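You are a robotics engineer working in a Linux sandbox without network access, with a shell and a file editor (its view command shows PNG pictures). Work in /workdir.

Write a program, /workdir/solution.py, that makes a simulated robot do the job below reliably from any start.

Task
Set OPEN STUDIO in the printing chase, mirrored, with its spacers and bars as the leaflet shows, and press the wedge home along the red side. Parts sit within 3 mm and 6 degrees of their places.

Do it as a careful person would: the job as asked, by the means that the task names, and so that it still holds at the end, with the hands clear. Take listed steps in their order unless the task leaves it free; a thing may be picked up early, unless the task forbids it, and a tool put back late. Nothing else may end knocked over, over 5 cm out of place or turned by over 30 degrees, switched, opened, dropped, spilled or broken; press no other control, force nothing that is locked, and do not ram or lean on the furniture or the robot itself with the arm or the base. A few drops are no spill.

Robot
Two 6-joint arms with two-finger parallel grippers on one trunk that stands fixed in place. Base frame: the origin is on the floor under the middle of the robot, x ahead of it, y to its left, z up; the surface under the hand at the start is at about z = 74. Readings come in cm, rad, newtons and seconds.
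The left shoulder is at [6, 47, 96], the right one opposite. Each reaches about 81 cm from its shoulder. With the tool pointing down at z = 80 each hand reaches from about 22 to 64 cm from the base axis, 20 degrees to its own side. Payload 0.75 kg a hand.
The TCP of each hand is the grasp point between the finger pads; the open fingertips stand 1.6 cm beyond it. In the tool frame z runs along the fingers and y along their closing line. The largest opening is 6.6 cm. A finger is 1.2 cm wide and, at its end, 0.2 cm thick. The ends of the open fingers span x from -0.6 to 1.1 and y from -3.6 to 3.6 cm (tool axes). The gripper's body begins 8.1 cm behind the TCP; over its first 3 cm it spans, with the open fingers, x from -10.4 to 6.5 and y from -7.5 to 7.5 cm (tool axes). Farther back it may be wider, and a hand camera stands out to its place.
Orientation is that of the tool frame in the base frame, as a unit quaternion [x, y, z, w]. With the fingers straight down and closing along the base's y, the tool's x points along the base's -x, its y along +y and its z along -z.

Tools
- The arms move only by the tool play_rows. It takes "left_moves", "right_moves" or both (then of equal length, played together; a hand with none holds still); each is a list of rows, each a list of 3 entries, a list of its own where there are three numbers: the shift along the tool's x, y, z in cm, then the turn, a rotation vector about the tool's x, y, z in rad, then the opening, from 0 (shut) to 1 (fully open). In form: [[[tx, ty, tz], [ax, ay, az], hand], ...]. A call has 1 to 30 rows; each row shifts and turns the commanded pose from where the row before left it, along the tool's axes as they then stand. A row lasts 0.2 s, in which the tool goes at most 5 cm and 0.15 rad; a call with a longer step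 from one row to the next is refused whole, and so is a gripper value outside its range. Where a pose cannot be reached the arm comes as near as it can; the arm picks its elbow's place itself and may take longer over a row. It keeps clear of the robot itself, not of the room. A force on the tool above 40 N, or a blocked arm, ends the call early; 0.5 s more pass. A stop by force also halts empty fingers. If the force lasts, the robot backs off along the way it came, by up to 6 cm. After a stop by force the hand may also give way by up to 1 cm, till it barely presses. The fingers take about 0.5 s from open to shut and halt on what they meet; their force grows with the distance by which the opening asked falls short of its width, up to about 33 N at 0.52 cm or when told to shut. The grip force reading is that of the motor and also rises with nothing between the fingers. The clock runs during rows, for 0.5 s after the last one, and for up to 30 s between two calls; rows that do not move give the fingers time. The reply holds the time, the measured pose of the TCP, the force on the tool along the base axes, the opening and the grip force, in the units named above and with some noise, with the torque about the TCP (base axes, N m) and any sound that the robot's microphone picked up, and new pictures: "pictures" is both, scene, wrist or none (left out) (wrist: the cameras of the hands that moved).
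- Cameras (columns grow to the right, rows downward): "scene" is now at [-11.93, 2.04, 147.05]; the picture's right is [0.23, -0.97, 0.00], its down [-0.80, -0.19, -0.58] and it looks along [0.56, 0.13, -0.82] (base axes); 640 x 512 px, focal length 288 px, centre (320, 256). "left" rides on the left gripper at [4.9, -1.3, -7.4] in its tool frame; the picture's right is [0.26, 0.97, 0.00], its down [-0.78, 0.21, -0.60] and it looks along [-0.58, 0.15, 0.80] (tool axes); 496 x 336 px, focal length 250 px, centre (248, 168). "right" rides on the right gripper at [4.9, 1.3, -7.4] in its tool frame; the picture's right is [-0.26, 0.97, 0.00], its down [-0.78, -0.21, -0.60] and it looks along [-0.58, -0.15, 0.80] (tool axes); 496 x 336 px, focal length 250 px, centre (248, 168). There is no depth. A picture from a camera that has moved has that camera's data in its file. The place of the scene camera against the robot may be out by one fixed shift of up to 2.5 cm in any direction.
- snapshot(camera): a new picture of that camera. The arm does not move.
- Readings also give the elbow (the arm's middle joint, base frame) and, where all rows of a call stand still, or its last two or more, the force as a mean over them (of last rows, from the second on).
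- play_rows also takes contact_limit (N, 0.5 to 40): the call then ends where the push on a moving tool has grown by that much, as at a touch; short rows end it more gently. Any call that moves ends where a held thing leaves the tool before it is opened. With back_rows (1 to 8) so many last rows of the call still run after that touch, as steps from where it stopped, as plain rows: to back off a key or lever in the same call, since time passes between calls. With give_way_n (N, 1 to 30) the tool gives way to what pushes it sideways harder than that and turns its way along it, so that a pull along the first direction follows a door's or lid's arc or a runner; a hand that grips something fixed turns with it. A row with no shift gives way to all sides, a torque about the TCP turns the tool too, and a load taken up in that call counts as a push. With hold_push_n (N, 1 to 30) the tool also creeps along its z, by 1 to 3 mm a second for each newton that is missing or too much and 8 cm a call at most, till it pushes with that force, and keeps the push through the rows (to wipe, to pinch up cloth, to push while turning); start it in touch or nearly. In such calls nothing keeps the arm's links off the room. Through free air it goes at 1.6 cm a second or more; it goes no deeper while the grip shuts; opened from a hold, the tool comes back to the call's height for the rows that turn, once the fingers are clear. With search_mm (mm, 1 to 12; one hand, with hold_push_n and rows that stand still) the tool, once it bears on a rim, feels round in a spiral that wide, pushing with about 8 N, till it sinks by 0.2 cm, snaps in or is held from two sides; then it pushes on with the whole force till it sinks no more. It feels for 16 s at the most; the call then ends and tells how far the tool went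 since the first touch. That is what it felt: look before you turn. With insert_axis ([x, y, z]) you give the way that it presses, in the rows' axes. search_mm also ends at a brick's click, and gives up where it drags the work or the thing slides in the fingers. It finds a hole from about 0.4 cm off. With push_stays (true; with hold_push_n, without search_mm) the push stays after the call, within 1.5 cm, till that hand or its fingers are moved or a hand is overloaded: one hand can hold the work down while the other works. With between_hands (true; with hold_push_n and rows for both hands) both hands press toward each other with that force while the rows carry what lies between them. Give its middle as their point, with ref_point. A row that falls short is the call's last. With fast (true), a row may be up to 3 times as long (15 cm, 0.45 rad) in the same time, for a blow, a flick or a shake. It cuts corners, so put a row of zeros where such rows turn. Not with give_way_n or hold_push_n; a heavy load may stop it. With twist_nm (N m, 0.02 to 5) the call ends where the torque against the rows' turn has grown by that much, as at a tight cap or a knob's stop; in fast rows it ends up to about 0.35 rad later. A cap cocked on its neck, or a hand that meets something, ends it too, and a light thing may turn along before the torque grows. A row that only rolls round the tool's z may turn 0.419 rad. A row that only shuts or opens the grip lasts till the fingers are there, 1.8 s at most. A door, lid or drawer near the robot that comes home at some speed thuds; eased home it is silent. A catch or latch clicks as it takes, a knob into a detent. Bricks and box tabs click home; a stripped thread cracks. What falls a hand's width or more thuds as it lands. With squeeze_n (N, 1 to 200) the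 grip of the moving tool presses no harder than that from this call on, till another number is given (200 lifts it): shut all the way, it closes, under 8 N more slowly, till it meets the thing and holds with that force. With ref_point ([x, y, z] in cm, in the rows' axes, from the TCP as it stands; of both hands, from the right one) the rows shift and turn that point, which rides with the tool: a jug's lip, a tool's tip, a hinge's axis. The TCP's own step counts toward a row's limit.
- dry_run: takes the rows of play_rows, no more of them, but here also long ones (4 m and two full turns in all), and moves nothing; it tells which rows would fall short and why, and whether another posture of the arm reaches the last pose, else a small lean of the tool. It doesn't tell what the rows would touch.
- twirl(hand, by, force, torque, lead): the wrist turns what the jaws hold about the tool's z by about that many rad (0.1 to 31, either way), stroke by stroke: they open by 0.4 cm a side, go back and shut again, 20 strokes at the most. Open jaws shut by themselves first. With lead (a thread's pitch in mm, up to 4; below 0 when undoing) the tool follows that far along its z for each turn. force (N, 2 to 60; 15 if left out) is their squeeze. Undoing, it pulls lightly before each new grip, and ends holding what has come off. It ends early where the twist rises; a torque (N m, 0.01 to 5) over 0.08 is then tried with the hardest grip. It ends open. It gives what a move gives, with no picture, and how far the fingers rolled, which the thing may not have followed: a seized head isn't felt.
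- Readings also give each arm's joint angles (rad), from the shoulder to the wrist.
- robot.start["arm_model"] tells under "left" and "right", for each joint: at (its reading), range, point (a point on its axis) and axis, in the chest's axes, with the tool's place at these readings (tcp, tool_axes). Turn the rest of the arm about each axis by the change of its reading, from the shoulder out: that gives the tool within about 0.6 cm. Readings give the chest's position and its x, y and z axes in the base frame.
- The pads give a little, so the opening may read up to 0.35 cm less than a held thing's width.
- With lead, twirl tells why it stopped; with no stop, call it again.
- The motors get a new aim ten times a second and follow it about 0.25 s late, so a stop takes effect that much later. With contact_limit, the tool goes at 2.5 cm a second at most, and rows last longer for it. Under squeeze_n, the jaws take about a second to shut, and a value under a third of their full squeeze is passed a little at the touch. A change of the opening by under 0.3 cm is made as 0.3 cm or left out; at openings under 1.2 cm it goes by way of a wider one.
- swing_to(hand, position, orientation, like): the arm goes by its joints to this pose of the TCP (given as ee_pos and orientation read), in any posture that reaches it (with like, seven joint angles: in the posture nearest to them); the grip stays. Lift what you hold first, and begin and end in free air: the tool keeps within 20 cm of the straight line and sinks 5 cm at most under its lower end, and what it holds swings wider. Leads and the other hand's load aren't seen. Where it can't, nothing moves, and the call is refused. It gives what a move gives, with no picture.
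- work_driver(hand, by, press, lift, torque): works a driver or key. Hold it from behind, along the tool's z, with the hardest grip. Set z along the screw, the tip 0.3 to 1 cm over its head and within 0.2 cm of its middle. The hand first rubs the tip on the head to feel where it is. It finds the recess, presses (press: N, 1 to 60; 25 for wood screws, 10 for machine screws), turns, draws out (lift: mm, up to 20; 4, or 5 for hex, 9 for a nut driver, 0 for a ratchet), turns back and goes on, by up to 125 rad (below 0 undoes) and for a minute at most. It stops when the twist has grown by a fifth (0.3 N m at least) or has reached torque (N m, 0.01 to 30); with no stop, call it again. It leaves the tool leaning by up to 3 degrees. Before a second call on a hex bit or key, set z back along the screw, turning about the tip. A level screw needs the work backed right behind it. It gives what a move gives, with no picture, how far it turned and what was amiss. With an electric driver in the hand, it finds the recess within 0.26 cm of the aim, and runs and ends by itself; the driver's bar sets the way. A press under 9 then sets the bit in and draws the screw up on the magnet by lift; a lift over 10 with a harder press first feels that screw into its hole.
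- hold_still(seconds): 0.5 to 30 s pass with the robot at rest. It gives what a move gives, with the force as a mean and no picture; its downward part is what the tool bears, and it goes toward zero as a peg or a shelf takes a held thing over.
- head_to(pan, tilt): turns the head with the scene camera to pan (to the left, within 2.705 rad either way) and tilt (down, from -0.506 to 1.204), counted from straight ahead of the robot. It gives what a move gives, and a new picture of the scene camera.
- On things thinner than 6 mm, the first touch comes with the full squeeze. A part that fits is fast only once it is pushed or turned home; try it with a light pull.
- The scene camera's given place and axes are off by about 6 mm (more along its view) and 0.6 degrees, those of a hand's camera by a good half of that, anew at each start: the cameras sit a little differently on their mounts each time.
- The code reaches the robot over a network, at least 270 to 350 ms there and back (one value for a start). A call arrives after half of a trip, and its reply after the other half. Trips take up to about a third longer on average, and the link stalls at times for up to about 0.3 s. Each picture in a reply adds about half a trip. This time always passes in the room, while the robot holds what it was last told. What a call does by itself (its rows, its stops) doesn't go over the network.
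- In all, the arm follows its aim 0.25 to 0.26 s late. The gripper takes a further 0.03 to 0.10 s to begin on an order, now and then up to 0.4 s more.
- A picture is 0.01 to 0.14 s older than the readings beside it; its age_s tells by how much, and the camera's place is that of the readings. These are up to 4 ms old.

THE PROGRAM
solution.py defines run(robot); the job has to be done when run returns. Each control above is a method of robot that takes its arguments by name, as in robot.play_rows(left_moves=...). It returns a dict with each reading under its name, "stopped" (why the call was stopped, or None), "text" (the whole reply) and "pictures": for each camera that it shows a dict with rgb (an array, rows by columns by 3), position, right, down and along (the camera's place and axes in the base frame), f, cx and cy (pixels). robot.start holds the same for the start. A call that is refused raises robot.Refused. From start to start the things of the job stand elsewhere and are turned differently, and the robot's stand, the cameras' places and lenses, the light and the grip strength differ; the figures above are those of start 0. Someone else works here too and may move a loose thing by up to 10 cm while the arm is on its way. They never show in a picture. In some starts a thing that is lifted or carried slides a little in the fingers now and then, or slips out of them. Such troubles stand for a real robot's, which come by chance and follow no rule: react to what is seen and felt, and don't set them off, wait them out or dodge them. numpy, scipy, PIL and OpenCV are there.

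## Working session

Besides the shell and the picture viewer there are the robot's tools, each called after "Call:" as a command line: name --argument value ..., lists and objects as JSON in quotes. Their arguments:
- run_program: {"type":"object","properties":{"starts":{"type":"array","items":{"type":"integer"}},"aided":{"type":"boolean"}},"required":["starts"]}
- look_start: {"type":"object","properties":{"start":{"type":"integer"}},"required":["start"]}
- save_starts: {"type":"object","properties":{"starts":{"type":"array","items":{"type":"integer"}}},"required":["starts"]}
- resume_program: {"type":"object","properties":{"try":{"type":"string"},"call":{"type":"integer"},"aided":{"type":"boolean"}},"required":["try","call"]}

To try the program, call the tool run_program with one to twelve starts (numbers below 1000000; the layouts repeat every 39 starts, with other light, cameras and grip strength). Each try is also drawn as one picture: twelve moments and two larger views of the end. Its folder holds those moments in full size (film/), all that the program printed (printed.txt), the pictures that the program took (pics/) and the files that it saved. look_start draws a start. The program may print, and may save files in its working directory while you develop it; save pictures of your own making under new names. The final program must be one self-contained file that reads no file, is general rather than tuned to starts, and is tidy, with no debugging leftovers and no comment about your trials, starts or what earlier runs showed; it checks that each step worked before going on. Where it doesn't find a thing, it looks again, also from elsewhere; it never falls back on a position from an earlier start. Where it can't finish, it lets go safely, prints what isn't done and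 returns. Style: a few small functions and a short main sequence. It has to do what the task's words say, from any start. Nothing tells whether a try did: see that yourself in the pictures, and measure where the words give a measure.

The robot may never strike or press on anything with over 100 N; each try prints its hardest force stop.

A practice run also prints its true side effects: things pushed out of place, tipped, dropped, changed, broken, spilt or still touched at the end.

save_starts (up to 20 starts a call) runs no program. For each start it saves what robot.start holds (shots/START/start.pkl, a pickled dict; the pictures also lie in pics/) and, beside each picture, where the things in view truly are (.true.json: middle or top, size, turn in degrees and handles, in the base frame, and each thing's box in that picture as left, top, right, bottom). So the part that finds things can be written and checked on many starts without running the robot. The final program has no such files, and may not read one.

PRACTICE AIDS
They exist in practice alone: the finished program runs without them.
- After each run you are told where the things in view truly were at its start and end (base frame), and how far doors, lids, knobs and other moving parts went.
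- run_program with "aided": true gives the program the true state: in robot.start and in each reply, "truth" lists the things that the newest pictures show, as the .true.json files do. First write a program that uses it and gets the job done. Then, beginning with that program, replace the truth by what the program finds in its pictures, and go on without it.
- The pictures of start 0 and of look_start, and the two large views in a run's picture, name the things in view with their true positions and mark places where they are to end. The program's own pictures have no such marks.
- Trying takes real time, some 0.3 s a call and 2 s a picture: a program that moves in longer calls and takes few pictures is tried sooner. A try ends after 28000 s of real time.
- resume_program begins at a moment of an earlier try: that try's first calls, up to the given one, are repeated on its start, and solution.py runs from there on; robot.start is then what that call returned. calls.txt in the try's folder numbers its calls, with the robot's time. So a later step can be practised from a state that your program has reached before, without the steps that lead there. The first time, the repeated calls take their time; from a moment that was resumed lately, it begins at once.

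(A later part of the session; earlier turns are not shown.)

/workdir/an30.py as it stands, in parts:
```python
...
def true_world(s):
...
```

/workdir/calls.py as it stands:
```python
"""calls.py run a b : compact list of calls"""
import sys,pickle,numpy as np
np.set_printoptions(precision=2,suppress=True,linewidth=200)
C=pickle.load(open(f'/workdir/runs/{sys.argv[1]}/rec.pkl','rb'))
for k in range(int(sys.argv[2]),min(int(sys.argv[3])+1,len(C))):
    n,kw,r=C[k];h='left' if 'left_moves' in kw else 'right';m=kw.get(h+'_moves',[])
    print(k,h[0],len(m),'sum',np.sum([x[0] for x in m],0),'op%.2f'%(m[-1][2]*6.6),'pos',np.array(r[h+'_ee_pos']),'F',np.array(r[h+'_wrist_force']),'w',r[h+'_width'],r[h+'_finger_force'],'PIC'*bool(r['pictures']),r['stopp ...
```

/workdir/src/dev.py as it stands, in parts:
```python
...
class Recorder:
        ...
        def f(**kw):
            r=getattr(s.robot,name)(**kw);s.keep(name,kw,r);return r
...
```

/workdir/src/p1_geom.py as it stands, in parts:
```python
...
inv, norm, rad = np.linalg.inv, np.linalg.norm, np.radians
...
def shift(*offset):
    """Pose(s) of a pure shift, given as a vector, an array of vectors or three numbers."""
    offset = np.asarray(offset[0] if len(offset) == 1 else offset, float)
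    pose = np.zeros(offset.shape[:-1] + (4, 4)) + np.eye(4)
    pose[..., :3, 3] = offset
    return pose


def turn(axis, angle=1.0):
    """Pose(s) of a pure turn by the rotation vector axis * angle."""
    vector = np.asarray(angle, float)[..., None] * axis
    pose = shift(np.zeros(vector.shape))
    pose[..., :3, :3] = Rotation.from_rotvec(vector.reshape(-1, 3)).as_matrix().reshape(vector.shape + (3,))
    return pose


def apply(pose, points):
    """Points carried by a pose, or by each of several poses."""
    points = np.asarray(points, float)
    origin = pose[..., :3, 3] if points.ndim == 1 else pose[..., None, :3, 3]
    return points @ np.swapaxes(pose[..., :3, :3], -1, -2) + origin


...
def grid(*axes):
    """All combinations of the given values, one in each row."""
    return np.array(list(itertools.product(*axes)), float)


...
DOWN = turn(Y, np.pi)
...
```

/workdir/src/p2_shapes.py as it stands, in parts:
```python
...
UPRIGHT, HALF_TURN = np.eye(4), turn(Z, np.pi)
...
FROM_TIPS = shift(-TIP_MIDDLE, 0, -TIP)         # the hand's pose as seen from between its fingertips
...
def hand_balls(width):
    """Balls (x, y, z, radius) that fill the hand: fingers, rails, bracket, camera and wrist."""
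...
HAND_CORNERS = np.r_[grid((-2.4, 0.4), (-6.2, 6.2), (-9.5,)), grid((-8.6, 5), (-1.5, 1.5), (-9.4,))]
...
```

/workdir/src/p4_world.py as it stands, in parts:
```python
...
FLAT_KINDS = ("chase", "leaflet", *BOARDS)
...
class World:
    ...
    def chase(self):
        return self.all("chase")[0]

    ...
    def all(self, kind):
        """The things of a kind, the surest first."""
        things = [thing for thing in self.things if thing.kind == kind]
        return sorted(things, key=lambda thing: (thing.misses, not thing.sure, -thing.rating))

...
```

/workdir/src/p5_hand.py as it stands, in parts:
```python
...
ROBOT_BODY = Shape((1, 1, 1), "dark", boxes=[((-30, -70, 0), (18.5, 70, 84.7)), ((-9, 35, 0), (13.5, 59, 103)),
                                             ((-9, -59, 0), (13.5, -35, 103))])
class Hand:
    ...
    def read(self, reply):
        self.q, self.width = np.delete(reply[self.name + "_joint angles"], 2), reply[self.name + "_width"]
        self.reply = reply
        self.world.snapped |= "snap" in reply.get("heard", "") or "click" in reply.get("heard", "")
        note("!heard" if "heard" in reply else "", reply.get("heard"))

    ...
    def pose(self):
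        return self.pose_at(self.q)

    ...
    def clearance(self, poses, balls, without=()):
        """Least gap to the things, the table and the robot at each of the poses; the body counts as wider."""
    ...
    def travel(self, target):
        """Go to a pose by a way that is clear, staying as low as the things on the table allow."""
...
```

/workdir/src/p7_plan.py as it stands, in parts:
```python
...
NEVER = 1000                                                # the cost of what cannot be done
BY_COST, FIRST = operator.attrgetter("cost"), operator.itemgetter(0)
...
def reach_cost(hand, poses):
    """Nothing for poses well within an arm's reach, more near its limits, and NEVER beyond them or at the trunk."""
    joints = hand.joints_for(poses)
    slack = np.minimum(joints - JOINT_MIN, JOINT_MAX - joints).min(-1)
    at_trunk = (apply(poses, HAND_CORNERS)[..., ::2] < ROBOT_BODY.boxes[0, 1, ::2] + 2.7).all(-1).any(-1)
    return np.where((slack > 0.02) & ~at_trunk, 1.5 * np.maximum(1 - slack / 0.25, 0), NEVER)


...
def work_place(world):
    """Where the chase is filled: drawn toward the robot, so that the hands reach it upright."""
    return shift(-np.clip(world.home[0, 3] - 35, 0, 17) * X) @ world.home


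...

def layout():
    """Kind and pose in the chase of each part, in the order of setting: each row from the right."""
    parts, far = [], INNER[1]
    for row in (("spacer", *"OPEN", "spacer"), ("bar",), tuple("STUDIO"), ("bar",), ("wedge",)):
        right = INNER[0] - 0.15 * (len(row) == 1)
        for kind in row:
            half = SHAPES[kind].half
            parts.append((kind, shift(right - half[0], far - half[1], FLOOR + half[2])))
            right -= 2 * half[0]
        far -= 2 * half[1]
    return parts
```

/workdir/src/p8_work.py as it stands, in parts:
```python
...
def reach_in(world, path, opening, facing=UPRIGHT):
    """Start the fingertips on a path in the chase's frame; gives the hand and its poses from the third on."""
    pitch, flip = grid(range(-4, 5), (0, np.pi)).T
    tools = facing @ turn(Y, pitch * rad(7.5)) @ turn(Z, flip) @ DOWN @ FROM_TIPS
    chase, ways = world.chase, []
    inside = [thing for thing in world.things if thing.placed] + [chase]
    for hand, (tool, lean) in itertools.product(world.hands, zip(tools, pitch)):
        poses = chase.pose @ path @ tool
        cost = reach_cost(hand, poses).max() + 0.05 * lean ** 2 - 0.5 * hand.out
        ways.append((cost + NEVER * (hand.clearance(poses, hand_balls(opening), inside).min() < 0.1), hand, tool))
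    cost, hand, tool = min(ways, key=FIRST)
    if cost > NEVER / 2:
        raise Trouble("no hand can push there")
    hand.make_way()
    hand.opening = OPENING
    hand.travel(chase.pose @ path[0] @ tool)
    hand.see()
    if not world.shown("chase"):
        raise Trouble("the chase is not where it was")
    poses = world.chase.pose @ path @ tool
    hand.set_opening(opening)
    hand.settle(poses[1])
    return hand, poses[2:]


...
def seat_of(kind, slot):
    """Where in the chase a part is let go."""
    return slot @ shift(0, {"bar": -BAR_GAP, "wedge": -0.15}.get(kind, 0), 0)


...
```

```bash
cd /workdir && sed -n 10,68p src/p4_world.py; cat src/p6_survey.py; cat src/dev.py; cat an30.py; cat off.py
```

```text
BOARDS = ("letter board", "bar board")
FLAT_KINDS = ("chase", "leaflet", *BOARDS)
ARM_ERRORS = np.repeat([0.045, 0.01, 0.6, 0.01, 0.3, 0.012, 0.12, 0.005], [6, 4, 3, 3, 3, 3, 3, 3])
SLID = np.array([0.3, 0.3, 0.002, 0.0002, 0.0002, 0.05])    # deviations of a thing that was pushed on its base
TUMBLED = np.array([0.4, 0.4, 0.3, 0.15, 0.15, 0.15])       # and of one that may have tipped as well


class Thing:
    def __init__(self, kind, pose, slot):
        self.kind, self.pose, self.slot = kind, pose, slot
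        self.cells = slice(56 + 6 * slot, 62 + 6 * slot)
        self.flat = kind in FLAT_KINDS      # known to lie flat on what is under it
        self.seen = -1                      # number of the last picture that showed it
        self.misses = 0                     # pictures since then that should have shown it
        self.sightings = 0
        self.rating = 0                     # the best belief that a picture gave it
        self.detail = 0                     # pixels a cm in the best picture that told what it is
        self.held = self.placed = self.inspected = self.gauged = self.staged = self.pressed = False

    @property
    def shape(self):
        return SHAPES[self.kind]

    @property
    def sure(self):
        return self.held or self.kind == "leaflet" or (self.rating > SURE and not self.misses)

    @property
    def upright(self):
        return self.pose[2, 2] > 0.75

    @property
    def position(self):
        return self.pose[:3, 3]


class World:
    """A Kalman filter over the errors of both arms (28 numbers each) and the poses of all things."""

    def __init__(self, robot):
        self.errors, self.things, self.count = np.zeros(56), [], 0
        self.covariance = np.diag(np.r_[ARM_ERRORS, ARM_ERRORS, np.zeros(6 * SLOTS)] ** 2)
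        self.home = None                    # where the chase stood
        self.forme = []                     # the parts in the chase, in the order of setting
        self.snapped = False                # whether the wedge was heard to go home
        self.hands = [Hand(robot, self, name) for name in SIDES]

    @property
    def chase(self):
        return self.all("chase")[0]

    def lacks(self, kind):
        return len([thing for thing in self.all(kind) if thing.sure]) < STOCK[kind]

    def shown(self, kind):
        """Whether the last picture showed a thing of this kind; the chase also shows by the parts in it."""
        seen = [thing for thing in self.things if thing.seen == self.count]
        return any(thing.kind == kind for thing in seen) or (kind == "chase" and sum(t.placed for t in seen) > 1)



# ---------------------------------------------------------------- finding the things

TOPPLED = [turn(axis, angle) for axis in (Y, X) for angle in (np.pi / 2, -np.pi / 2)] + [turn(Y, np.pi)]


def look(world, point, distance, bearing=(-0.3, 0, 1), hands=None):
    """Have the nearest hand that can do so take a picture of a point; gives the hand and the picture."""
    point = np.array(point, float)
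    for hand in hands or sorted(world.hands, key=lambda hand: norm(point - shoulder(hand.side)) - 12 * hand.out):
        pose = hand.aim(point, distance, np.array(bearing, float))
        if pose is not None:
            hand.make_way()
            hand.opening = 0 if hand.held else OPENING
            try:
                hand.travel(pose)
            except NoWay:
                continue
            return hand, hand.see()
    return None, None


def scan(hand, picture, centre, kinds, toppled=False):
    """Take in all things of the given kinds that show round a point of a picture."""
    world = hand.world
    if any(kind in LETTER_WIDTH for kind in kinds):
        world.discover(hand, picture, spot_letters(picture, centre, 16))
    for kind in kinds:
        rests = TOPPLED * toppled if kind in LETTER_WIDTH else [UPRIGHT]
        rests = rests + {"wedge": TOPPLED[2:3], "spacer": TOPPLED[2:3] * toppled}.get(kind, [])
        for rest in rests * (world.lacks(kind) or kind in FLAT_KINDS):
            world.discover(hand, picture, spot_boxes(picture, kind, rest, centre, 26 if kind in FLAT_KINDS else 18))


def find_chase(world, hand, around):
    """Find the chase from high up, so that this hand learns where it is in relation to it."""
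    for offset in sorted(grid((0, -9, 7), (0, -12, 12), (0,)), key=norm):
        _, picture = look(world, around + offset, 36, (-0.45, -0.1 * hand.side, 1), [hand])
        if picture and not world.shown("chase"):
            scan(hand, picture, around + offset, ["chase"])
            world.observe(hand, picture)
        if picture and world.shown("chase"):
            return world.chase
    raise Trouble(f"the {hand.name} hand does not find the chase")


def search(world, kinds, around):
    """Look over the table, from a place outward and from several sides, till none of the kinds is lacking."""
    sweeps = (((0, 0), (-0.3, 0, 1)), ((6, 6), (-0.1, 0.5, 1)), ((0, 6), (-0.1, -0.5, 1)), ((6, 0), (0.2, 0, 1)))
    stations = [(norm(point - around) + 14 * k, point, bearing, k > 0) for k, (offset, bearing) in enumerate(sweeps)
                for point in world.home[:3, 3] + grid(range(-17, 15, 10), range(-36, 48, 12), (0,)) + (*offset, 0)]
    stations = [(0, around, (-0.3, 0, 1), False)] + sorted(stations, key=lambda station: station[0])
    for _, point, bearing, toppled in stations[:60]:
        hand, picture = look(world, point, 24, bearing)
        if picture:
            scan(hand, picture, point, kinds, toppled or len(kinds) == 1)
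        for thing in world.things[:]:
            if thing.kind in kinds and world.lacks(thing.kind) and not (thing.sure or thing.misses or thing.inspected):
                thing.inspected = True
                look(world, thing.position, 12 + 1.5 * thing.shape.radius, bearing)
        if not any(world.lacks(kind) for kind in kinds):
            return
    raise Trouble("not found: " + ", ".join(kind for kind in kinds if world.lacks(kind)))


def survey(world):
    """Find the chase with both hands, then the boards beside it and everything that goes into it."""
    for hand in world.hands:
        if not hand.mounts:
            hand.see()
    for hand, board, kinds in zip(world.hands, BOARDS, (LETTERS, PARTS)):
        chase = find_chase(world, hand, np.array([49, 4 - 4 * hand.side, TABLE]))
        if not world.all("leaflet"):
            behind = shift(chase.position + (15, 0, 14)) @ turn(Z, -np.pi / 2)
            world.add("leaflet", behind, [2.5, 2.5, 0.01, 0.001, 0.001, 0.04])
        middle = chase.position - 21 * hand.side * Y
        for point, distance in ((middle - 2 * X, 34), (chase.position, 24), (middle - 2 * X, 27)):
            _, picture = look(world, point, distance, (-0.45, -0.2 * hand.side, 1), [hand])
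            if picture and not any(thing.sure for thing in world.all(board)):
                scan(hand, picture, middle, [board])
        world.home = chase.pose
        search(world, kinds, middle)
    return True
# ---- development harness
import pickle, time, traceback
np.set_printoptions(precision=2,suppress=True,linewidth=200)
LOG=[];DEV={'call':0,'truth':[],'world':None}
def fmt(a):
    if isinstance(a,Thing): return f'{a.kind}#{a.slot}'
    if isinstance(a,Hand): return a.name
    if isinstance(a,Match): return f'[s{a.score:.2f} n{a.count} {fmt(a.pose)}]'
    if isinstance(a,np.ndarray) and a.shape==(4,4): return f'({a[0,3]:.2f},{a[1,3]:.2f},{a[2,3]:.2f} y{np.degrees(heading(a)):.1f} t{np.degrees(np.arccos(np.clip(a[2,2],-1,1))):.1f})'
    if isinstance(a,(float,np.floating)): return f'{a:.2f}'
    return str(a)
def note(*a):
    if a[0]=='': return
    LOG.append(f"{DEV['call']:4d} "+' '.join(fmt(x) for x in a))
    if a[0] in ('!trouble','!dropped','!cut short','!earlier','!heard','!resync'): print(LOG[-1][:150])
def kind_of(t):
    n=t['name']
    if n.startswith('letter'): return n.split()[1].upper()
    if n=='furniture board': return 'bar board' if t['size'][0]<20 else 'letter board'
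    return {'printing chase':'chase','metal spacer':'spacer','spacing bar':'bar','locking wedge':'wedge','forme leaflet':'leaflet'}.get(n,n)
class Recorder:
    def __init__(s,robot): s.robot,s.start,s.Refused,s.calls=robot,robot.start,robot.Refused,[];s.keep('start',{},robot.start)
    def keep(s,name,kw,r):
        c={k:v for k,v in r.items() if k!='pictures'};c['pictures']={n:{k:v for k,v in p.items() if k!='rgb'} for n,p in (r.get('pictures') or {}).items()}
        s.calls.append((name,kw,c));DEV['call']=len(s.calls)-1
        if r.get('pictures') and r.get('truth'): DEV['truth']=r['truth']
    def __getattr__(s,name):
        def f(**kw):
            r=getattr(s.robot,name)(**kw);s.keep(name,kw,r);return r
        return f
_run=globals().get('run')
def run(robot):
    rec=Recorder(robot);t=time.time()
    try: _run(rec)
    except Exception: print(traceback.format_exc()[-1200:])
    finally:
        print(f'calls {len(rec.calls)} pics {sum(bool(c[2]["pictures"]) for c in rec.calls)} real {time.time()-t:.0f}s cpu {time.process_time():.0f}s clock {rec.calls[-1][2]["clock"]:.0f}')
        open('log.txt','w').write('\n'.join(LOG)+'\n');pickle.dump(rec.calls,open('rec.pkl','wb'));pickle.dump(SNAPS,open('snaps.pkl','wb'));pickle.dump(CHECKS,open('checks.pkl','wb'))
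def all_truth(calls):
    T={}
    for c in calls:
        for t in c[2].get('truth') or []: T[(t['name'],tuple(t['centre']))]=t
    return list(T.values())
def compare(world,truth):
    """rigid-align estimates with truth"""
    pairs=[]
    for th in world.things:
        c=[t for t in truth if kind_of(t)==th.kind]
        if c: pairs.append((th,min(c,key=lambda t:norm(np.array(t['centre'])-th.position))))
    A=np.array([th.position for th,t in pairs if th.kind!='leaflet']);B=np.array([t['centre'] for th,t in pairs if th.kind!='leaflet'])
    w=np.ones(len(A))
    for _ in range(4):
        a,b=np.average(A,0,w),np.average(B,0,w);H=((A-a)[:,:2]*w[:,None]).T@(B-b)[:,:2];ang=np.arctan2(H[0,1]-H[1,0],H[0,0]+H[1,1])
        M=shift(b[0],b[1],0)@turn(Z,ang)@shift(-a[0],-a[1],0);w=1/(1+(norm(apply(M,A)-B,axis=1)/.3)**2)
    out=[]
    for th,t in pairs:
        P=M@th.pose;e=P[:3,3]-t['centre'];per=180 if len(th.shape.alike)>1 else 360
        dy=(np.degrees(heading(P))-t['yaw']+per/2)%per-per/2;tilt=np.degrees(np.arccos(np.clip(P[2,2],-1,1)));tilt=min(tilt,180-tilt) if th.kind in('spacer','bar') else tilt
        dt=tilt-t['tilt'];dt=(dt+45)%90-45 if th.kind=='bar' else dt
        out.append((th,e,dy,dt))
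    return M,out,[kind_of(t) for t in truth if not any(t is u for _,u in pairs)]
def compare_now(world,calls):
    truth=all_truth(calls)
    if not truth: return
    M,out,missing=compare(world,truth);print(fmt(M),'missing',missing,[k for k in FLAT_KINDS+('A','R') if not world.all(k)],'rms',np.round(np.sqrt(np.median([e**2 for _,e,_,_ in out],0)),2))
    for th,e,dy,dt in out:
        if norm(e)>.8 or (th.kind!='spacer' and (abs(dy)>6 or abs(dt)>8)) or th.misses: print('   ',fmt(th),np.round(e,2),f'{dy:.1f} {dt:.1f} flat{th.flat:d} m{th.misses} s{th.sightings} d{th.detail:.1f} r{th.rating:.2f}')
def true_misfit(kind,slot):
    T=DEV['truth'];c=[t for t in T if kind_of(t)=='chase'];P=[t for t in T if kind_of(t)==kind]
    if c: DEV['chase']=c[0]
    if not P or 'chase' not in DEV: return 'n/a'
    c=DEV['chase'];C=shift(*c['centre'])@turn(Z,rad(c['yaw']));t=min(P,key=lambda t:norm(apply(C,slot[:3,3])-t['centre']))
    d=apply(inv(C),t['centre'])-slot[:3,3]
    return f"true({d[0]:.1f},{d[1]:.1f},{d[2]:.1f} y{(t['yaw']-c['yaw']+90)%180-90:.0f} t{t['tilt']}) ch{c['centre'][:2]}{c['yaw']:.0f}"
SNAPS=[];CHECKS={}
def checkpoint(world):
    CHECKS[DEV['call']]=pickle.dumps(([dict(t.__dict__) for t in world.things],{k:[t.slot for t in v] if k=='forme' else v for k,v in world.__dict__.items() if k not in('things','hands')},[{k:v for k,v in h.__dict__.items() if k not in('world','held','robot','reply')} for h in world.hands]))
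def restore(robot,blob):
    T,W,H=pickle.loads(blob);w=World(robot);w.__dict__.update(W)
    for d in T: t=Thing(d['kind'],d['pose'],d['slot']);t.__dict__.update(d);w.things.append(t)
    w.forme=[[t for t in w.things if t.slot==k][0] for k in w.forme]
    for h,d in zip(w.hands,H): h.__dict__.update(d);h.robot=robot;h.read(robot.start)
    return w
_study=Hand.study
def study(s,data):
    before=[(t.kind,t.slot,t.pose.copy(),t.held,t.placed) for t in s.world.things];g=s.grasp if s.held else None;hp=s.pose
    p=_study(s,data)
    SNAPS.append(dict(call=DEV['call'],hand=s.name,hand_before=hp,hand_pose=s.pose,mount=s.mount,width=s.width,wood=s.wood,before=before,grasp_before=g,grasp=s.grasp if s.held else None,things=[(t.kind,t.slot,t.pose.copy(),t.held,t.placed) for t in s.world.things]))
    return p
Hand.study=study
"""offline planner test on truth layouts"""
from off import *
import multiprocessing,re
def true_world(s):
    T={}
    for c in ['scene','left','right']:
        for t in json.load(open(f'shots/{s}/pics/000_{c}.true.json'))['things']: T[(t['name'],tuple(t['centre']))]=t
    class R: start=pickle.load(open(f'shots/{s}/start.pkl','rb'))
    w=World(R);ch=[t for t in T.values() if kind_of(t)=='chase'][0];cx,cy,_=ch['centre']
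    cx0=min((42.2,47.2,52.2,57.2),key=lambda v:abs(v-cx));cy0=min((-6,-1,4,9,14),key=lambda v:abs(v-cy))
    F=turn(Z,-np.pi/2)
    for k,p in (('leaflet',(cx0+15,cy0,88.8)),('letter board',(cx0,cy0+22.2,74.4)),('bar board',(cx0,cy0-19.7,74.4)),('A',(cx0+3.7,cy0+26.8,75.95)),('R',(cx0-3.7,cy0+24,75.95))): w.add(k,shift(*p)@F,SLID)
    for t in T.values():
        k=kind_of(t)
        if k not in SHAPES or k in ('leaflet','A','R')+BOARDS: continue
        P=shift(*t['centre'])@turn(Z,rad(t['yaw']));h=t['foot_top_z'][1]-t['foot_top_z'][0]
        if t['tilt']>60: P=P@turn(X if k in('wedge','bar') else Y,rad(t['tilt']))
        elif t['tilt']>3:
            b=min([w.all(n)[0] for n in BOARDS],key=lambda b:norm(b.position-P[:3,3]));l=apply(inv(b.pose),P[:3,3]);d=np.abs(l[:2])-b.shape.half[:2];o=b.pose[:3,d.argmax()]*np.sign(l[d.argmax()])
            if k in('wedge','bar'): o=P[:3,0]*np.sign(P[:3,0]@o)
            P=nudged(P,np.r_[0,0,0,np.cross(Z,o)*rad(t['tilt'])])
        w.add(k,P,SLID).rating=1
    for k in 'AR':
        a=w.all(k)[0]
        if min(norm(t.position[:2]-a.position[:2]) for t in w.things if t is not a and t.shape.radius<4)<2.9: w.things.remove(a)
    w.home=w.chase.pose;return w
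def desc(m,thing):
    P=thing.pose@m.grip;Q=m.target@m.grip
    return f"{m.hand.name[0]}{np.degrees(np.arccos(min(1,-P[2,2]))):.0f}/{np.degrees(np.arccos(min(1,-Q[2,2]))):.0f}c{m.cost:.1f}"
def one(s):
    t0=time.time();w=true_world(s);out=[];work=work_place(w);n=0
    for th in w.things:
        if th.kind not in FLAT_KINDS and Solids([(SHAPES['chase'],work)]).distance(apply(th.pose,th.shape.corners)).min()<1.5:
            m=plan_staging(w,th,work@[p for k,p in layout() if k==th.kind][0]);out.append(f'clear {th.kind}:'+(desc(m,th) if m.hand else 'FAIL'))
            if m.hand: th.pose=levelled(m.target)
    w.chase.pose=work
    for kind,slot in layout():
        c=[t for t in w.all(kind) if not t.placed]
        if not c: out.append(kind+':none');continue
        th=min(c,key=lambda t:plan_seating(w,t,work@slot@shift(0,-.95*(kind=='bar'),0)).cost);seat=work@slot@shift(0,-.95*(kind=='bar'),0);txt=kind+':'
        if kind=='wedge' and not th.upright:
            t1=time.time();m=plan_handover(w,th,seat)
            if not m.hand: out.append('HFAIL');continue
            txt+='H '+desc(m,th)+fmt(m.target)+f'x{m.grip[0,3]:.1f} ';g=m.hand;g.q=g.joints_for(m.target@m.grip);g.held=th;g.grasp=inv(m.grip);th.pose=m.target;th.held=False
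            m=plan_seating(w,th,seat);txt+=(desc(m,th)+f'x{m.grip[0,3]:.1f}' if m.hand else 'FAIL')+f' {time.time()-t1:.0f}s >>';out.append(txt);continue
        for k in range(4):
            m=plan_seating(w,th,seat)
            if m.hand and (m.cost<6 or k): txt+=desc(m,th);break
            m=plan_staging(w,th,seat)
            if not m.hand: txt+='FAIL';break
            txt+=desc(m,th)+'>';w.reset(th,levelled(m.target),SLID);th.pose[2,3]=TABLE+th.shape.height(th.pose);n+=1;th.staged=True
        else: txt+='LOOP'
        th.pose=work@slot;th.placed=True;out.append(txt)
    if len(sys.argv)<3: out=[o for o in out if o.count('>')>1 or 'FAIL' in o or 'LOOP' in o or 'none' in o or re.search(r'c([6-9]|\d\d+)\.',o)]
    print(s,np.round(w.home[:2,3]),n,' '.join(out),f'{time.time()-t0:.0f}s',flush=True)
if __name__=='__main__':
    multiprocessing.Pool(2).map(one,eval(sys.argv[1]),1)
"""offline helpers: exec the source parts, load recorded runs"""
import sys,glob,pickle,json,time,cv2,numpy as np
sys.path.insert(0,'/workdir');import build
exec(compile(build.source()+open('/workdir/src/dev.py').read(),'sol','exec'))
def load(run):
    run=run if run.startswith('/') else '/workdir/runs/'+run
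    calls=pickle.load(open(run+'/rec.pkl','rb'));files={n:sorted(glob.glob(f'{run}/pics/*_{n}.png'),key=lambda f:int(f.split('/')[-1].split('_')[0])) for n in ('left','right','scene')}
    for name,kw,r in calls:
        for n,p in r['pictures'].items():
            p['file']=files[n].pop(0)
    return calls
class Lazy(dict):
    def __missing__(s,k):
        if k=='rgb': return cv2.imread(s['file'])[...,::-1].copy()
        raise KeyError(k)
def reply(c):
    r=dict(c[2]);r['pictures']={n:Lazy(p) for n,p in r['pictures'].items()};return r
class Fake:
    def __init__(s,calls): s.start=reply(calls[0])
def draw(picture,placed,scale=2,colour=(0,255,0),base=None):
    im=base if base is not None else cv2.resize(np.uint8(np.clip(picture.image,0,255))[...,::-1],None,fx=scale,fy=scale,interpolation=cv2.INTER_CUBIC).copy()
    for k,(sh,pose) in enumerate(placed):
        pts,_,_=edge_points(picture,sh,pose,placed[:k]+placed[k+1:],3)
        for p in picture.project(apply(pose,pts)): cv2.circle(im,tuple(int(v) for v in (p+.5)*scale),1,colour,-1)
    return im
def tile(ims,cols,path):
    ims=list(ims)+[ims[0]*0]*(-len(ims)%cols);cv2.imwrite(path,np.vstack([np.hstack(ims[i:i+cols]) for i in range(0,len(ims),cols)]))
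def pictures(run):
    calls=load(run);robot=Fake(calls);world=World(robot);hands={h.name:h for h in world.hands};out=[]
    for n,h in hands.items(): h.study(robot.start['pictures'][n])
    for k,c in enumerate(calls):
        if not c[2]['pictures'] or k==0: continue
        r=reply(c);n=list(r['pictures'])[0];h=hands[n];h.read(r);p=h.study(r['pictures'][n])
        ray=p.pose[:3,:3]@(0,-.22,.975);p.aimed=p.eye+ray*(75-p.eye[2])/ray[2];out.append(p)
    return out
def zoom(p,shape,pose,others=(),size=380,raw=False):
    pts,sp,to=edge_points(p,shape,pose,list(others));px,nm=edge_pixels(p,pose,pts,sp);off,st=edge_offsets(p,px,nm,to,2)
    c=p.project(apply(pose,shape.corners));lo,hi=c.min(0),c.max(0);mid=(lo+hi)/2;s=size/((hi-lo).max()+14)
    A=np.array([[s,0,size/2-s*mid[0]],[0,s,size/2-s*mid[1]]]);im=cv2.warpAffine(np.uint8(np.clip(p.image,0,255))[...,::-1].copy(),A,(size,size),flags=cv2.INTER_CUBIC)
    if not raw:
        for q,o,t in zip(px,off,st): cv2.circle(im,tuple(int(round(v)) for v in A@np.r_[q,1]),1,(255,0,255) if t<.25 else (0,255,0) if abs(o)<.9 else (255,255,0),-1)
    return im
class Run:
    def __init__(s,run):
        s.name=run;s.calls=load(run);s.snaps={n['call']:n for n in pickle.load(open(f'/workdir/runs/{run}/snaps.pkl','rb'))}
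    def picture(s,call,before=False):
        n=s.snaps[call];hp=n['hand_before' if before else 'hand_pose'];p=Picture(reply(s.calls[call])['pictures'][n['hand']],hp@n['mount']);p.mask_fingers(hp,n['width']);p.sort_colours(n['wood']);return p
    def things(s,call,before=False):
        n=s.snaps[call];g=n['grasp_before' if before else 'grasp']
        return [(k,sl,(n['hand_before' if before else 'hand_pose']@g if h and g is not None else P),h,pl) for k,sl,P,h,pl in n['before' if before else 'things']]
    def overlay(s,call,scale=1,raw=False):
        p=s.picture(call);im=draw(p,[] if raw else [(SHAPES[k],P) for k,_,P,_,_ in s.things(call)],scale);cv2.putText(im,str(call),(4,14),0,.5,(0,255,255),1);return im
def world_at(run,call):
    C=pickle.load(open(f'/workdir/runs/{run}/rec.pkl','rb'));K=pickle.load(open(f'/workdir/runs/{run}/checks.pkl','rb'))
    class R: start=C[call][2]
    return restore(R,K[call])
```

```bash
cd /workdir && python3 - <<'E'
import re
p='src/p7_plan.py';s=open(p).read()
s=s.replace("""    at_trunk = (apply(poses, HAND_CORNERS)[..., ::2] < ROBOT_BODY.boxes[0, 1, ::2] + 2.7).all(-1).any(-1)
""","""    at_trunk = norm(np.maximum(apply(poses, HAND_CORNERS) - ROBOT_BODY.boxes[0, 1], 0), axis=-1).min(-1) < 2.4
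""")
s=s.replace("np.clip(world.home[0, 3] - 35, 0, 17)","np.clip(world.home[0, 3] - 37, 0, 17)")
s=s.replace('''def layout():''','''def plan_push(world, path, opening, facing):
    """Cost, hand and its pose between the fingertips, for the best way to take them along a path at the chase."""
    pitch, flip = grid(range(-4, 5), (0, np.pi)).T
    tools = facing @ turn(Y, pitch * rad(7.5)) @ turn(Z, flip) @ DOWN @ FROM_TIPS
    inside, ways = [thing for thing in world.things if thing.placed] + [world.chase], []
    for hand, (tool, lean) in itertools.product(world.hands, zip(tools, pitch)):
        poses = world.chase.pose @ path @ tool
        cost = reach_cost(hand, poses).max() + 0.05 * lean ** 2 - 0.5 * hand.out
        ways.append((cost + NEVER * (hand.clearance(poses, hand_balls(opening), inside).min() < 0.1), hand, tool))
    return min(ways, key=FIRST)


def layout():''')
open(p,'w').write(s)
p='src/p8_work.py';s=open(p).read()
a=s.index("    pitch, flip = grid(range(-4, 5)");b=s.index("    if cost > NEVER / 2:")
s=s[:a]+"    cost, hand, tool = plan_push(world, path, opening, facing)\n"+s[b:]
s=s.replace("hand.travel(chase.pose @ path[0] @ tool)","hand.travel(world.chase.pose @ path[0] @ tool)")
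open(p,'w').write(s)
E
cat > an31.py <<'E'
"""offline test of pushes"""
from an30 import *
import off
class Stop(Exception): pass
def fake(world,path,opening,facing=UPRIGHT):
    c,h,t=plan_push(world,path,opening,facing);raise Stop('FAIL' if c>500 else f'{h.name[0]}{np.degrees(np.arccos(min(1,-t[2,2]))):.0f}c{c:.1f}')
off.reach_in=fake
def attempt(f,*a):
    try: f(*a)
    except Stop as e: return str(e)
def one(s):
    w=true_world(s);out=[];work=work_place(w);w.things=[t for t in w.things if t.kind in FLAT_KINDS or t.kind in('bar','wedge')]
    out.append('pull '+attempt(move_chase,w,work))
    L=layout();bars=w.all('bar');wd=w.all('wedge')[0]
    for dx in (-2,0,2):
        w.chase.pose=shift(dx,0,0)@work;o=[]
        for b,k in zip(bars,(6,13)):
            b.pose=w.chase.pose@seat_of('bar',L[k][1]);b.placed=True;o.append(attempt(push_bar,w,b,L[k][1]))
        wd.pose=w.chase.pose@L[-1][1];wd.placed=True;w.forme=[wd];off.checkpoint=lambda w:0
        o.append(attempt(press_wedge,w));o.append(attempt(move_chase,w,w.home));out.append(' '.join(o))
    print(s,np.round(w.home[:2,3]),' | '.join(out),flush=True)
if __name__=='__main__':
    multiprocessing.Pool(2).map(one,eval(sys.argv[1]),1)
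E
export OMP_NUM_THREADS=1; time python3 an31.py "range(39)"
```

```text
0 [52.  4.] pull l15c0.4 | l0c-0.5 l0c-0.5 l0c-0.5 FAIL | l0c-0.5 l0c-0.5 l0c-0.5 l8c0.5 | l0c-0.5 l0c-0.5 l0c-0.5 l23c0.2
1 [52. 14.] pull l0c-0.5 | l0c-0.5 l0c-0.5 l0c-0.5 l0c-0.5 | l0c-0.5 l0c-0.5 l0c-0.5 l0c-0.5 | l0c-0.5 l0c-0.5 l0c-0.5 l0c-0.5
2 [52.  4.] pull l15c0.4 | l0c-0.5 l0c-0.5 l0c-0.5 FAIL | l0c-0.5 l0c-0.5 l0c-0.5 l8c0.5 | l0c-0.5 l0c-0.5 l0c-0.5 l23c0.2
3 [52. -6.] pull r15c0.1 | r0c-0.5 r0c-0.5 r0c-0.5 r0c0.6 | r0c-0.5 r0c-0.5 r0c-0.5 r8c0.1 | r0c-0.5 r0c-0.5 r0c-0.5 r15c-0.1
5 [52.  4.] pull l15c0.4 | l0c-0.5 l0c-0.5 l0c-0.5 FAIL | l0c-0.5 l0c-0.5 l0c-0.5 l8c0.5 | l0c-0.5 l0c-0.5 l0c-0.5 l23c0.2
4 [52.  4.] pull l8c0.8 | l0c-0.5 l0c-0.5 l0c-0.5 FAIL | l0c-0.5 l0c-0.5 l0c-0.5 l8c0.5 | l0c-0.5 l0c-0.5 l0c-0.5 l23c0.3
6 [52. -1.] pull FAIL | r0c-0.5 l0c-0.5 l0c-0.5 FAIL | r8c-0.5 r0c-0.5 l0c-0.5 FAIL | r8c-0.5 r0c-0.5 r0c-0.5 r23c0.7
7 [52. 10.] pull l8c-0.3 | l0c-0.5 l0c-0.5 l0c-0.5 l0c-0.1 | l0c-0.5 l0c-0.5 l0c-0.5 l8c-0.5 | l0c-0.5 l0c-0.5 l0c-0.5 l8c-0.5
8 [42. -6.] pull r0c-0.5 | r0c-0.5 r0c-0.5 r0c-0.5 r0c-0.5 | r0c-0.5 r0c-0.5 r0c-0.5 r0c-0.5 | r0c-0.5 r0c-0.5 r0c-0.5 r0c-0.5
9 [57.  4.] pull l23c1.2 | l0c-0.5 l0c-0.5 l0c-0.5 FAIL | l0c-0.5 l0c-0.5 l0c-0.5 l23c1.0 | l8c-0.5 l0c-0.5 l0c-0.5 l23c1.0
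10 [52. 14.] pull l0c-0.5 | l0c-0.5 l0c-0.5 l0c-0.5 l0c-0.5 | l0c-0.5 l0c-0.5 l0c-0.5 l0c-0.5 | l0c-0.5 l0c-0.5 l0c-0.5 l0c-0.5
11 [57.  4.] pull l23c1.2 | l0c-0.5 l0c-0.5 l0c-0.5 FAIL | l0c-0.5 l0c-0.5 l0c-0.5 l23c1.0 | l8c-0.5 l0c-0.5 l0c-0.5 l23c1.0
12 [52.  3.] pull FAIL | l0c-0.5 l0c-0.5 l0c-0.5 FAIL | l0c-0.5 l0c-0.5 l0c-0.5 l8c0.6 | l0c-0.5 l0c-0.5 l0c-0.5 l23c0.3
13 [52.  4.] pull l15c0.4 | l0c-0.5 l0c-0.5 l0c-0.5 FAIL | l0c-0.5 l0c-0.5 l0c-0.5 l8c0.5 | l0c-0.5 l0c-0.5 l0c-0.5 l23c0.2
14 [52. -6.] pull r15c0.1 | r0c-0.5 r0c-0.5 r0c-0.5 r0c0.6 | r0c-0.5 r0c-0.5 r0c-0.5 r8c0.1 | r0c-0.5 r0c-0.5 r0c-0.5 r15c-0.1
15 [52. -1.] pull FAIL | r0c-0.5 l0c-0.5 l0c-0.5 FAIL | r8c-0.5 r0c-0.5 l0c-0.5 FAIL | r8c-0.5 r0c-0.5 r0c-0.5 r23c0.8
16 [57.  8.] pull l23c0.5 | l0c-0.5 l0c-0.5 l0c-0.5 l15c0.4 | l0c-0.5 l0c-0.5 l0c-0.5 l23c0.3 | l0c-0.5 l0c-0.5 l0c-0.5 l23c0.3
17 [52.  4.] pull l15c0.4 | l0c-0.5 l0c-0.5 l0c-0.5 FAIL | l0c-0.5 l0c-0.5 l0c-0.5 l8c0.5 | l0c-0.5 l0c-0.5 l0c-0.5 l23c0.2
18 [52.  4.] pull l15c0.4 | l0c-0.5 l0c-0.5 l0c-0.5 FAIL | l0c-0.5 l0c-0.5 l0c-0.5 l8c0.5 | l0c-0.5 l0c-0.5 l0c-0.5 l23c0.2
19 [52.  9.] pull l15c-0.3 | l0c-0.5 l0c-0.5 l0c-0.5 l0c-0.0 | l0c-0.5 l0c-0.5 l0c-0.5 l8c-0.4 | l0c-0.5 l0c-0.5 l0c-0.5 l8c-0.4
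20 [57.  9.] pull l23c0.3 | l0c-0.5 l0c-0.5 l0c-0.5 l15c0.2 | l0c-0.5 l0c-0.5 l0c-0.5 l23c0.1 | l0c-0.5 l0c-0.5 l0c-0.5 l15c0.1
21 [52.  4.] pull l15c0.4 | l0c-0.5 l0c-0.5 l0c-0.5 FAIL | l0c-0.5 l0c-0.5 l0c-0.5 l8c0.5 | l0c-0.5 l0c-0.5 l0c-0.5 l23c0.2
22 [52.  4.] pull l15c0.4 | l0c-0.5 l0c-0.5 l0c-0.5 FAIL | l0c-0.5 l0c-0.5 l0c-0.5 l8c0.5 | l0c-0.5 l0c-0.5 l0c-0.5 l23c0.2
23 [42. 14.] pull l0c-0.5 | l0c-0.5 l0c-0.5 l0c-0.5 l0c-0.5 | l0c-0.5 l0c-0.5 l0c-0.5 l0c-0.5 | l0c-0.5 l0c-0.5 l0c-0.5 l0c-0.5
24 [52. -6.] pull r8c0.2 | r0c-0.5 r0c-0.5 r0c-0.5 r0c0.4 | r0c-0.5 r0c-0.5 r0c-0.5 r8c-0.0 | r0c-0.5 r0c-0.5 r0c-0.5 r15c-0.3
25 [52.  4.] pull l15c0.4 | l0c-0.5 l0c-0.5 l0c-0.5 FAIL | l0c-0.5 l0c-0.5 l0c-0.5 l8c0.5 | l0c-0.5 l0c-0.5 l0c-0.5 l23c0.2
26 [52.  4.] pull l15c0.4 | l0c-0.5 l0c-0.5 l0c-0.5 FAIL | l0c-0.5 l0c-0.5 l0c-0.5 l8c0.5 | l0c-0.5 l0c-0.5 l0c-0.5 l23c0.2
27 [52.  4.] pull l15c0.4 | l0c-0.5 l0c-0.5 l0c-0.5 FAIL | l0c-0.5 l0c-0.5 l0c-0.5 l8c0.5 | l0c-0.5 l0c-0.5 l0c-0.5 l23c0.2
28 [42.  9.] pull l0c-0.5 | l0c-0.5 l0c-0.5 l0c-0.5 l0c-0.5 | l0c-0.5 l0c-0.5 l0c-0.5 l0c-0.5 | l0c-0.5 l0c-0.5 l0c-0.5 l0c-0.5
29 [57.  4.] pull l23c1.2 | l0c-0.5 l0c-0.5 l0c-0.5 FAIL | l0c-0.5 l0c-0.5 l0c-0.5 l23c1.0 | l8c-0.5 l0c-0.5 l0c-0.5 l23c1.0
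30 [52.  5.] pull l15c0.3 | l0c-0.5 l0c-0.5 l0c-0.5 FAIL | l0c-0.5 l0c-0.5 l0c-0.5 l8c0.3 | l0c-0.5 l0c-0.5 l0c-0.5 l23c0.1
31 [57.  9.] pull l23c0.4 | l0c-0.5 l0c-0.5 l0c-0.5 l15c0.3 | l0c-0.5 l0c-0.5 l0c-0.5 l23c0.2 | l0c-0.5 l0c-0.5 l0c-0.5 l15c0.2
32 [52.  4.] pull l15c0.4 | l0c-0.5 l0c-0.5 l0c-0.5 FAIL | l0c-0.5 l0c-0.5 l0c-0.5 l8c0.5 | l0c-0.5 l0c-0.5 l0c-0.5 l23c0.2
33 [42. -2.] pull r8c-0.3 | r0c-0.5 l0c-0.5 l0c-0.5 r0c-0.2 | r8c-0.5 r0c-0.5 l0c-0.5 r8c-0.4 | r8c-0.5 r0c-0.5 r0c-0.5 r8c-0.4
34 [52.  4.] pull l15c0.4 | l0c-0.5 l0c-0.5 l0c-0.5 FAIL | l0c-0.5 l0c-0.5 l0c-0.5 l8c0.5 | l0c-0.5 l0c-0.5 l0c-0.5 l23c0.2
35 [53.  5.] pull l8c0.6 | l0c-0.5 l0c-0.5 l0c-0.5 FAIL | l0c-0.5 l0c-0.5 l0c-0.5 l8c0.3 | l0c-0.5 l0c-0.5 l0c-0.5 l23c0.1
36 [57.  4.] pull l23c1.2 | l0c-0.5 l0c-0.5 l0c-0.5 FAIL | l0c-0.5 l0c-0.5 l0c-0.5 l23c1.0 | l8c-0.5 l0c-0.5 l0c-0.5 l23c1.0
37 [42.  9.] pull l0c-0.5 | l0c-0.5 l0c-0.5 l0c-0.5 l0c-0.5 | l0c-0.5 l0c-0.5 l0c-0.5 l0c-0.5 | l0c-0.5 l0c-0.5 l0c-0.5 l0c-0.5
38 [47.  4.] pull l15c-0.3 | l0c-0.5 l0c-0.5 l0c-0.5 l0c0.0 | l0c-0.5 l0c-0.5 l0c-0.5 l8c-0.3 | l0c-0.5 l0c-0.5 l0c-0.5 l8c-0.3
real	0m15.344s
user	0m28.395s
sys	0m1.004s
```

```bash
cd /workdir && grep '!' runs/021_start16/log.txt | cut -c1-190
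```

```text
  60 !chase (57.93,6.55,74.82 y-91.8 t0.3) (40.87,6.54,74.82 y-91.9 t0.2)
  60 !stage P#4 (43.88,17.68,75.14 y178.9 t0.0) left 0.29 (42.87,20.54,75.25 y178.9 t0.0)
  84 !chase (57.87,6.50,74.81 y-91.8 t0.3) (40.87,6.54,74.82 y-91.9 t0.2)
  99 !chase (42.07,7.02,74.82 y-89.8 t0.2) (40.87,6.54,74.82 y-91.9 t0.2)
 110 !gauge spacer#20 1.65 1.80
 122 !gauge spacer#16 1.75 1.80
 150 !set spacer#16 right 4.73 [-0.23 -0.04  0.04 -0.    0.    0.  ] True true(-0.3,-0.1,0.0 y0 t0) ch[41.6, 8.0]-89
 178 !set O#5 left 0.96 [-0.23 -0.35  0.07 -0.    0.    0.  ] True true(-0.2,-0.5,0.1 y0 t0) ch[41.8, 7.9]-88
 203 !set P#4 left 0.50 [-0.17 -0.03  0.06  0.   -0.    0.  ] True true(-0.1,-0.1,0.1 y0 t0) ch[41.8, 7.9]-88
 223 !set E#6 left 4.17 [-0.2  -0.09  0.06  0.   -0.    0.  ] True true(-0.2,-0.1,0.1 y-1 t0) ch[41.8, 7.9]-88
 248 !set N#12 left 0.30 [-0.27 -0.12  0.06  0.   -0.   -0.  ] True true(-0.2,-0.1,0.1 y0 t0) ch[41.8, 7.9]-88
 248 !stage spacer#20 (47.38,-6.76,74.90 y-174.3 t90.0) right 2.92 (35.87,-7.46,75.11 y75.5 t11.5)
 274 !trouble the spacer lies otherwise than it seemed
 298 !set spacer#20 left 3.35 [-0.2  -0.51  0.05 -0.    0.    0.02] True true(-0.2,-0.0,0.6 y0 t22) ch[41.8, 7.9]-88
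 315 !trouble the right hand has met something
 339 !cut short stopped in row 1 (left hand): the held thing left the tool; the commanded pose is now the measured one []
 339 !trouble the left arm was stopped: stopped in row 1 (left hand): the held thing left the tool; the commanded pose is now the measured one
 339 !dropped bar#18 (36.14,-14.42,77.72 y88.7 t3.8)
 340 !stage bar#17 (63.77,-12.11,75.63 y89.2 t0.2) right 5.92 (60.37,-24.96,74.95 y-0.8 t0.0)
 344 !resync [ 0.    0.02 -0.02 -0.    0.02  0.01]
 383 !set bar#17 right 4.97 [ 0.01 -1.21  0.05 -0.   -0.   -0.  ] True true(0.0,-1.2,0.0 y0 t0) ch[41.8, 7.9]-88
 401 !pushed bar#17 [ 0.05 -0.2   0.    0.   -0.    0.01] True true(0.0,-0.3,0.0 y1 t0) ch[41.8, 7.9]-88
 425 !set S#11 left 1.85 [-0.2  -0.13  0.06 -0.   -0.    0.01] True true(-0.2,-0.1,0.1 y0 t0) ch[41.8, 7.9]-88
 450 !set T#10 left 3.39 [-0.17 -0.11  0.04  0.   -0.    0.01] True true(-0.1,-0.2,0.1 y0 t0) ch[41.8, 7.9]-88
 471 !set U#8 left 1.35 [-0.22 -0.1   0.07 -0.   -0.    0.01] True true(-0.2,-0.1,0.1 y0 t0) ch[41.8, 7.9]-88
 497 !set D#14 left 1.35 [-0.33 -0.11  0.07  0.    0.    0.  ] True true(-0.4,-0.1,0.1 y0 t0) ch[41.8, 7.9]-88
 497 !stage I#13 (71.67,33.36,75.14 y10.9 t0.0) left 5.18 (60.37,45.04,75.25 y100.9 t0.0)
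 499 !resync [ 0.    0.01  0.02  0.01 -0.   -0.  ]
 541 !set I#13 left 2.30 [-0.17 -0.43  0.06  0.   -0.    0.01] True true(-0.1,-0.5,0.1 y1 t0) ch[42.0, 7.8]-89
 549 !trouble the left hand has met something
 577 !set O#7 left 2.14 [-0.11 -0.31  0.07 -0.    0.   -0.  ] True true(-0.1,-0.4,0.1 y0 t0) ch[42.1, 7.8]-89
 601 !set bar#18 right 2.30 [ 0.03 -1.41  0.06  0.   -0.   -0.01] True true(0.0,-1.4,0.0 y0 t90) ch[42.1, 7.8]-89
 618 !pushed bar#18 [ 0.06 -0.82 -0.03  0.   -0.   -0.  ] True true(0.0,-0.9,0.0 y0 t90) ch[42.1, 7.8]-89
 632 !pushed bar#18 [ 0.02 -0.23  0.    0.   -0.    0.  ] True true(0.0,-0.2,0.0 y0 t90) ch[42.1, 7.8]-89
 632 !handover (44.66,-20.93,74.69 y-113.6 t90.1) right 1.32 (4.15,1.58,0.00 y-0.0 t90.0) (38.00,-9.25,78.50 y-128.6 t35.0)
 645 !taking (37.82,-8.92,78.66 y-127.9 t35.9) left 0.30 (-0.35,0.00,2.04 y-0.0 t180.0)
 647 !resync [-0.01  0.01 -0.   -0.02  0.01  0.02]
 679 !set wedge#19 left 0.30 [-0.21 -0.31  0.06 -0.    0.    0.  ] True true(0.0,-0.2,0.2 y0 t0) ch[42.1, 7.8]-89
 686 !heard snap
 686 !press 12 (0.13,-5.26,2.30 y179.9 t179.6) [-2.1, 0.6, 14.0]
 690 !pressed [-0.16 -0.25  0.04 -0.    0.    0.  ] True true(0.0,-0.2,0.1 y0 t0) ch[42.1, 7.8]-89
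 692 !chase (42.67,6.74,74.85 y-90.2 t0.2) (57.87,6.54,74.82 y-91.9 t0.2)
 705 !chase (58.83,6.21,74.82 y-92.0 t0.2) (57.87,6.54,74.82 y-91.9 t0.2)
```

```bash
cd /workdir && awk '$1>=283 && $1<=299' runs/021_start16/log.txt | grep -v 'absorb\|track' | cut -c1-200; awk '$1==298' runs/021_start16/log.txt | grep 'spacer#20' | cut -c1-200; python3 calls.py 021_start16 286 299
```

```text
 284 load spacer#20 [s0.85 n57 (45.87,13.73,77.78 y91.6 t3.5)] [-0.14 -0.    0.1  -0.    0.06 -0.01]
 287 settled 0.09
 291 settled 0.08
 292 pushed (-5.98,3.89,1.93 y-179.4 t0.3) [-6.0, 8.6, 3.2]
 293 pushed (-6.03,4.03,1.29 y-179.4 t0.7) [-5.6, 6.3, 3.3]
 294 pushed (-6.05,4.35,1.05 y-179.9 t0.9) [-7.0, 7.7, 1.4]
 298 !set spacer#20 left 3.35 [-0.2  -0.51  0.05 -0.    0.    0.02] True true(-0.2,-0.0,0.6 y0 t22) ch[41.8, 7.9]-88
 298 absorb spacer#20 [s0.71 n54 (46.07,13.09,75.27 y91.7 t0.3)] 0.79 7.54
 298 track spacer#20 [s0.71 n54 (46.07,13.09,75.27 y91.7 t0.3)] 0.79 1.00
 298 !set spacer#20 left 3.35 [-0.2  -0.51  0.05 -0.    0.    0.02] True true(-0.2,-0.0,0.6 y0 t22) ch[41.8, 7.9]-88
286 l 2 sum [ 0.37 -0.55 -0.72] op0.00 pos [44.88 15.06 78.9 ] F [-2.3  2.3 -2.4] w 3.29 31.5    
287 l 2 sum [-0.15  0.2   0.17] op0.00 pos [45.   15.01 78.95] F [ 0.8 -0.4 -1.8] w 3.29 30.6    
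288 l 3 sum [-0.3   0.16  1.45] op0.00 pos [44.92 15.1  78.02] F [-6.2  4.6  1.1] w 3.29 31.2    
289 l 2 sum [-0.18  0.13 -0.33] op0.00 pos [44.92 14.96 78.03] F [ 3.8 -3.3 -0.6] w 3.29 30.9    
290 l 2 sum [ 0.06 -0.23 -0.18] op0.00 pos [44.82 15.09 77.96] F [-1.4  0.2 -1.8] w 3.29 30.8    
291 l 2 sum [ 0.   -0.06 -0.  ] op0.00 pos [44.94 15.03 77.99] F [ 2.9 -1.6 -1.6] w 3.29 30.5    
292 l 4 sum [0.86 0.17 0.94] op0.00 pos [45.   14.61 77.8 ] F [-6.   8.6  3.2] w 3.29 30.8    
293 l 3 sum [-0.05 -0.04  0.58] op0.00 pos [45.17 14.6  77.19] F [-5.6  6.3  3.3] w 3.29 31.4    
294 l 3 sum [-0.43 -0.89 -0.1 ] op0.00 pos [45.53 14.62 77.01] F [-7.   7.7  1.4] w 3.29 30.7    
295 l 2 sum [0. 0. 0.] op3.99 pos [45.75 14.39 77.19] F [-4.6  3.6  1.5] w 3.99 0.1    
296 l 4 sum [ 1.47 -0.29 -4.53] op3.99 pos [45.69 14.5  80.67] F [ 0.3 -0.6 -3.6] w 3.99 0.2    
297 l 4 sum [ 0.54  0.03 -2.43] op6.60 pos [45.61 14.65 83.05] F [-0.8  0.5 -4.5] w 6.58 0.0    
298 l 1 sum [0 0 0] op6.60 pos [45.63 14.63 83.1 ] F [-0.3  1.5 -3.3] w 6.58 0.0 PIC   
299 l 30 sum [ -7.29  21.25 -16.69] op6.60 pos [32.32 38.11 97.54] F [ 5.6 -2.9  0.4] w 6.58 0.1    
```

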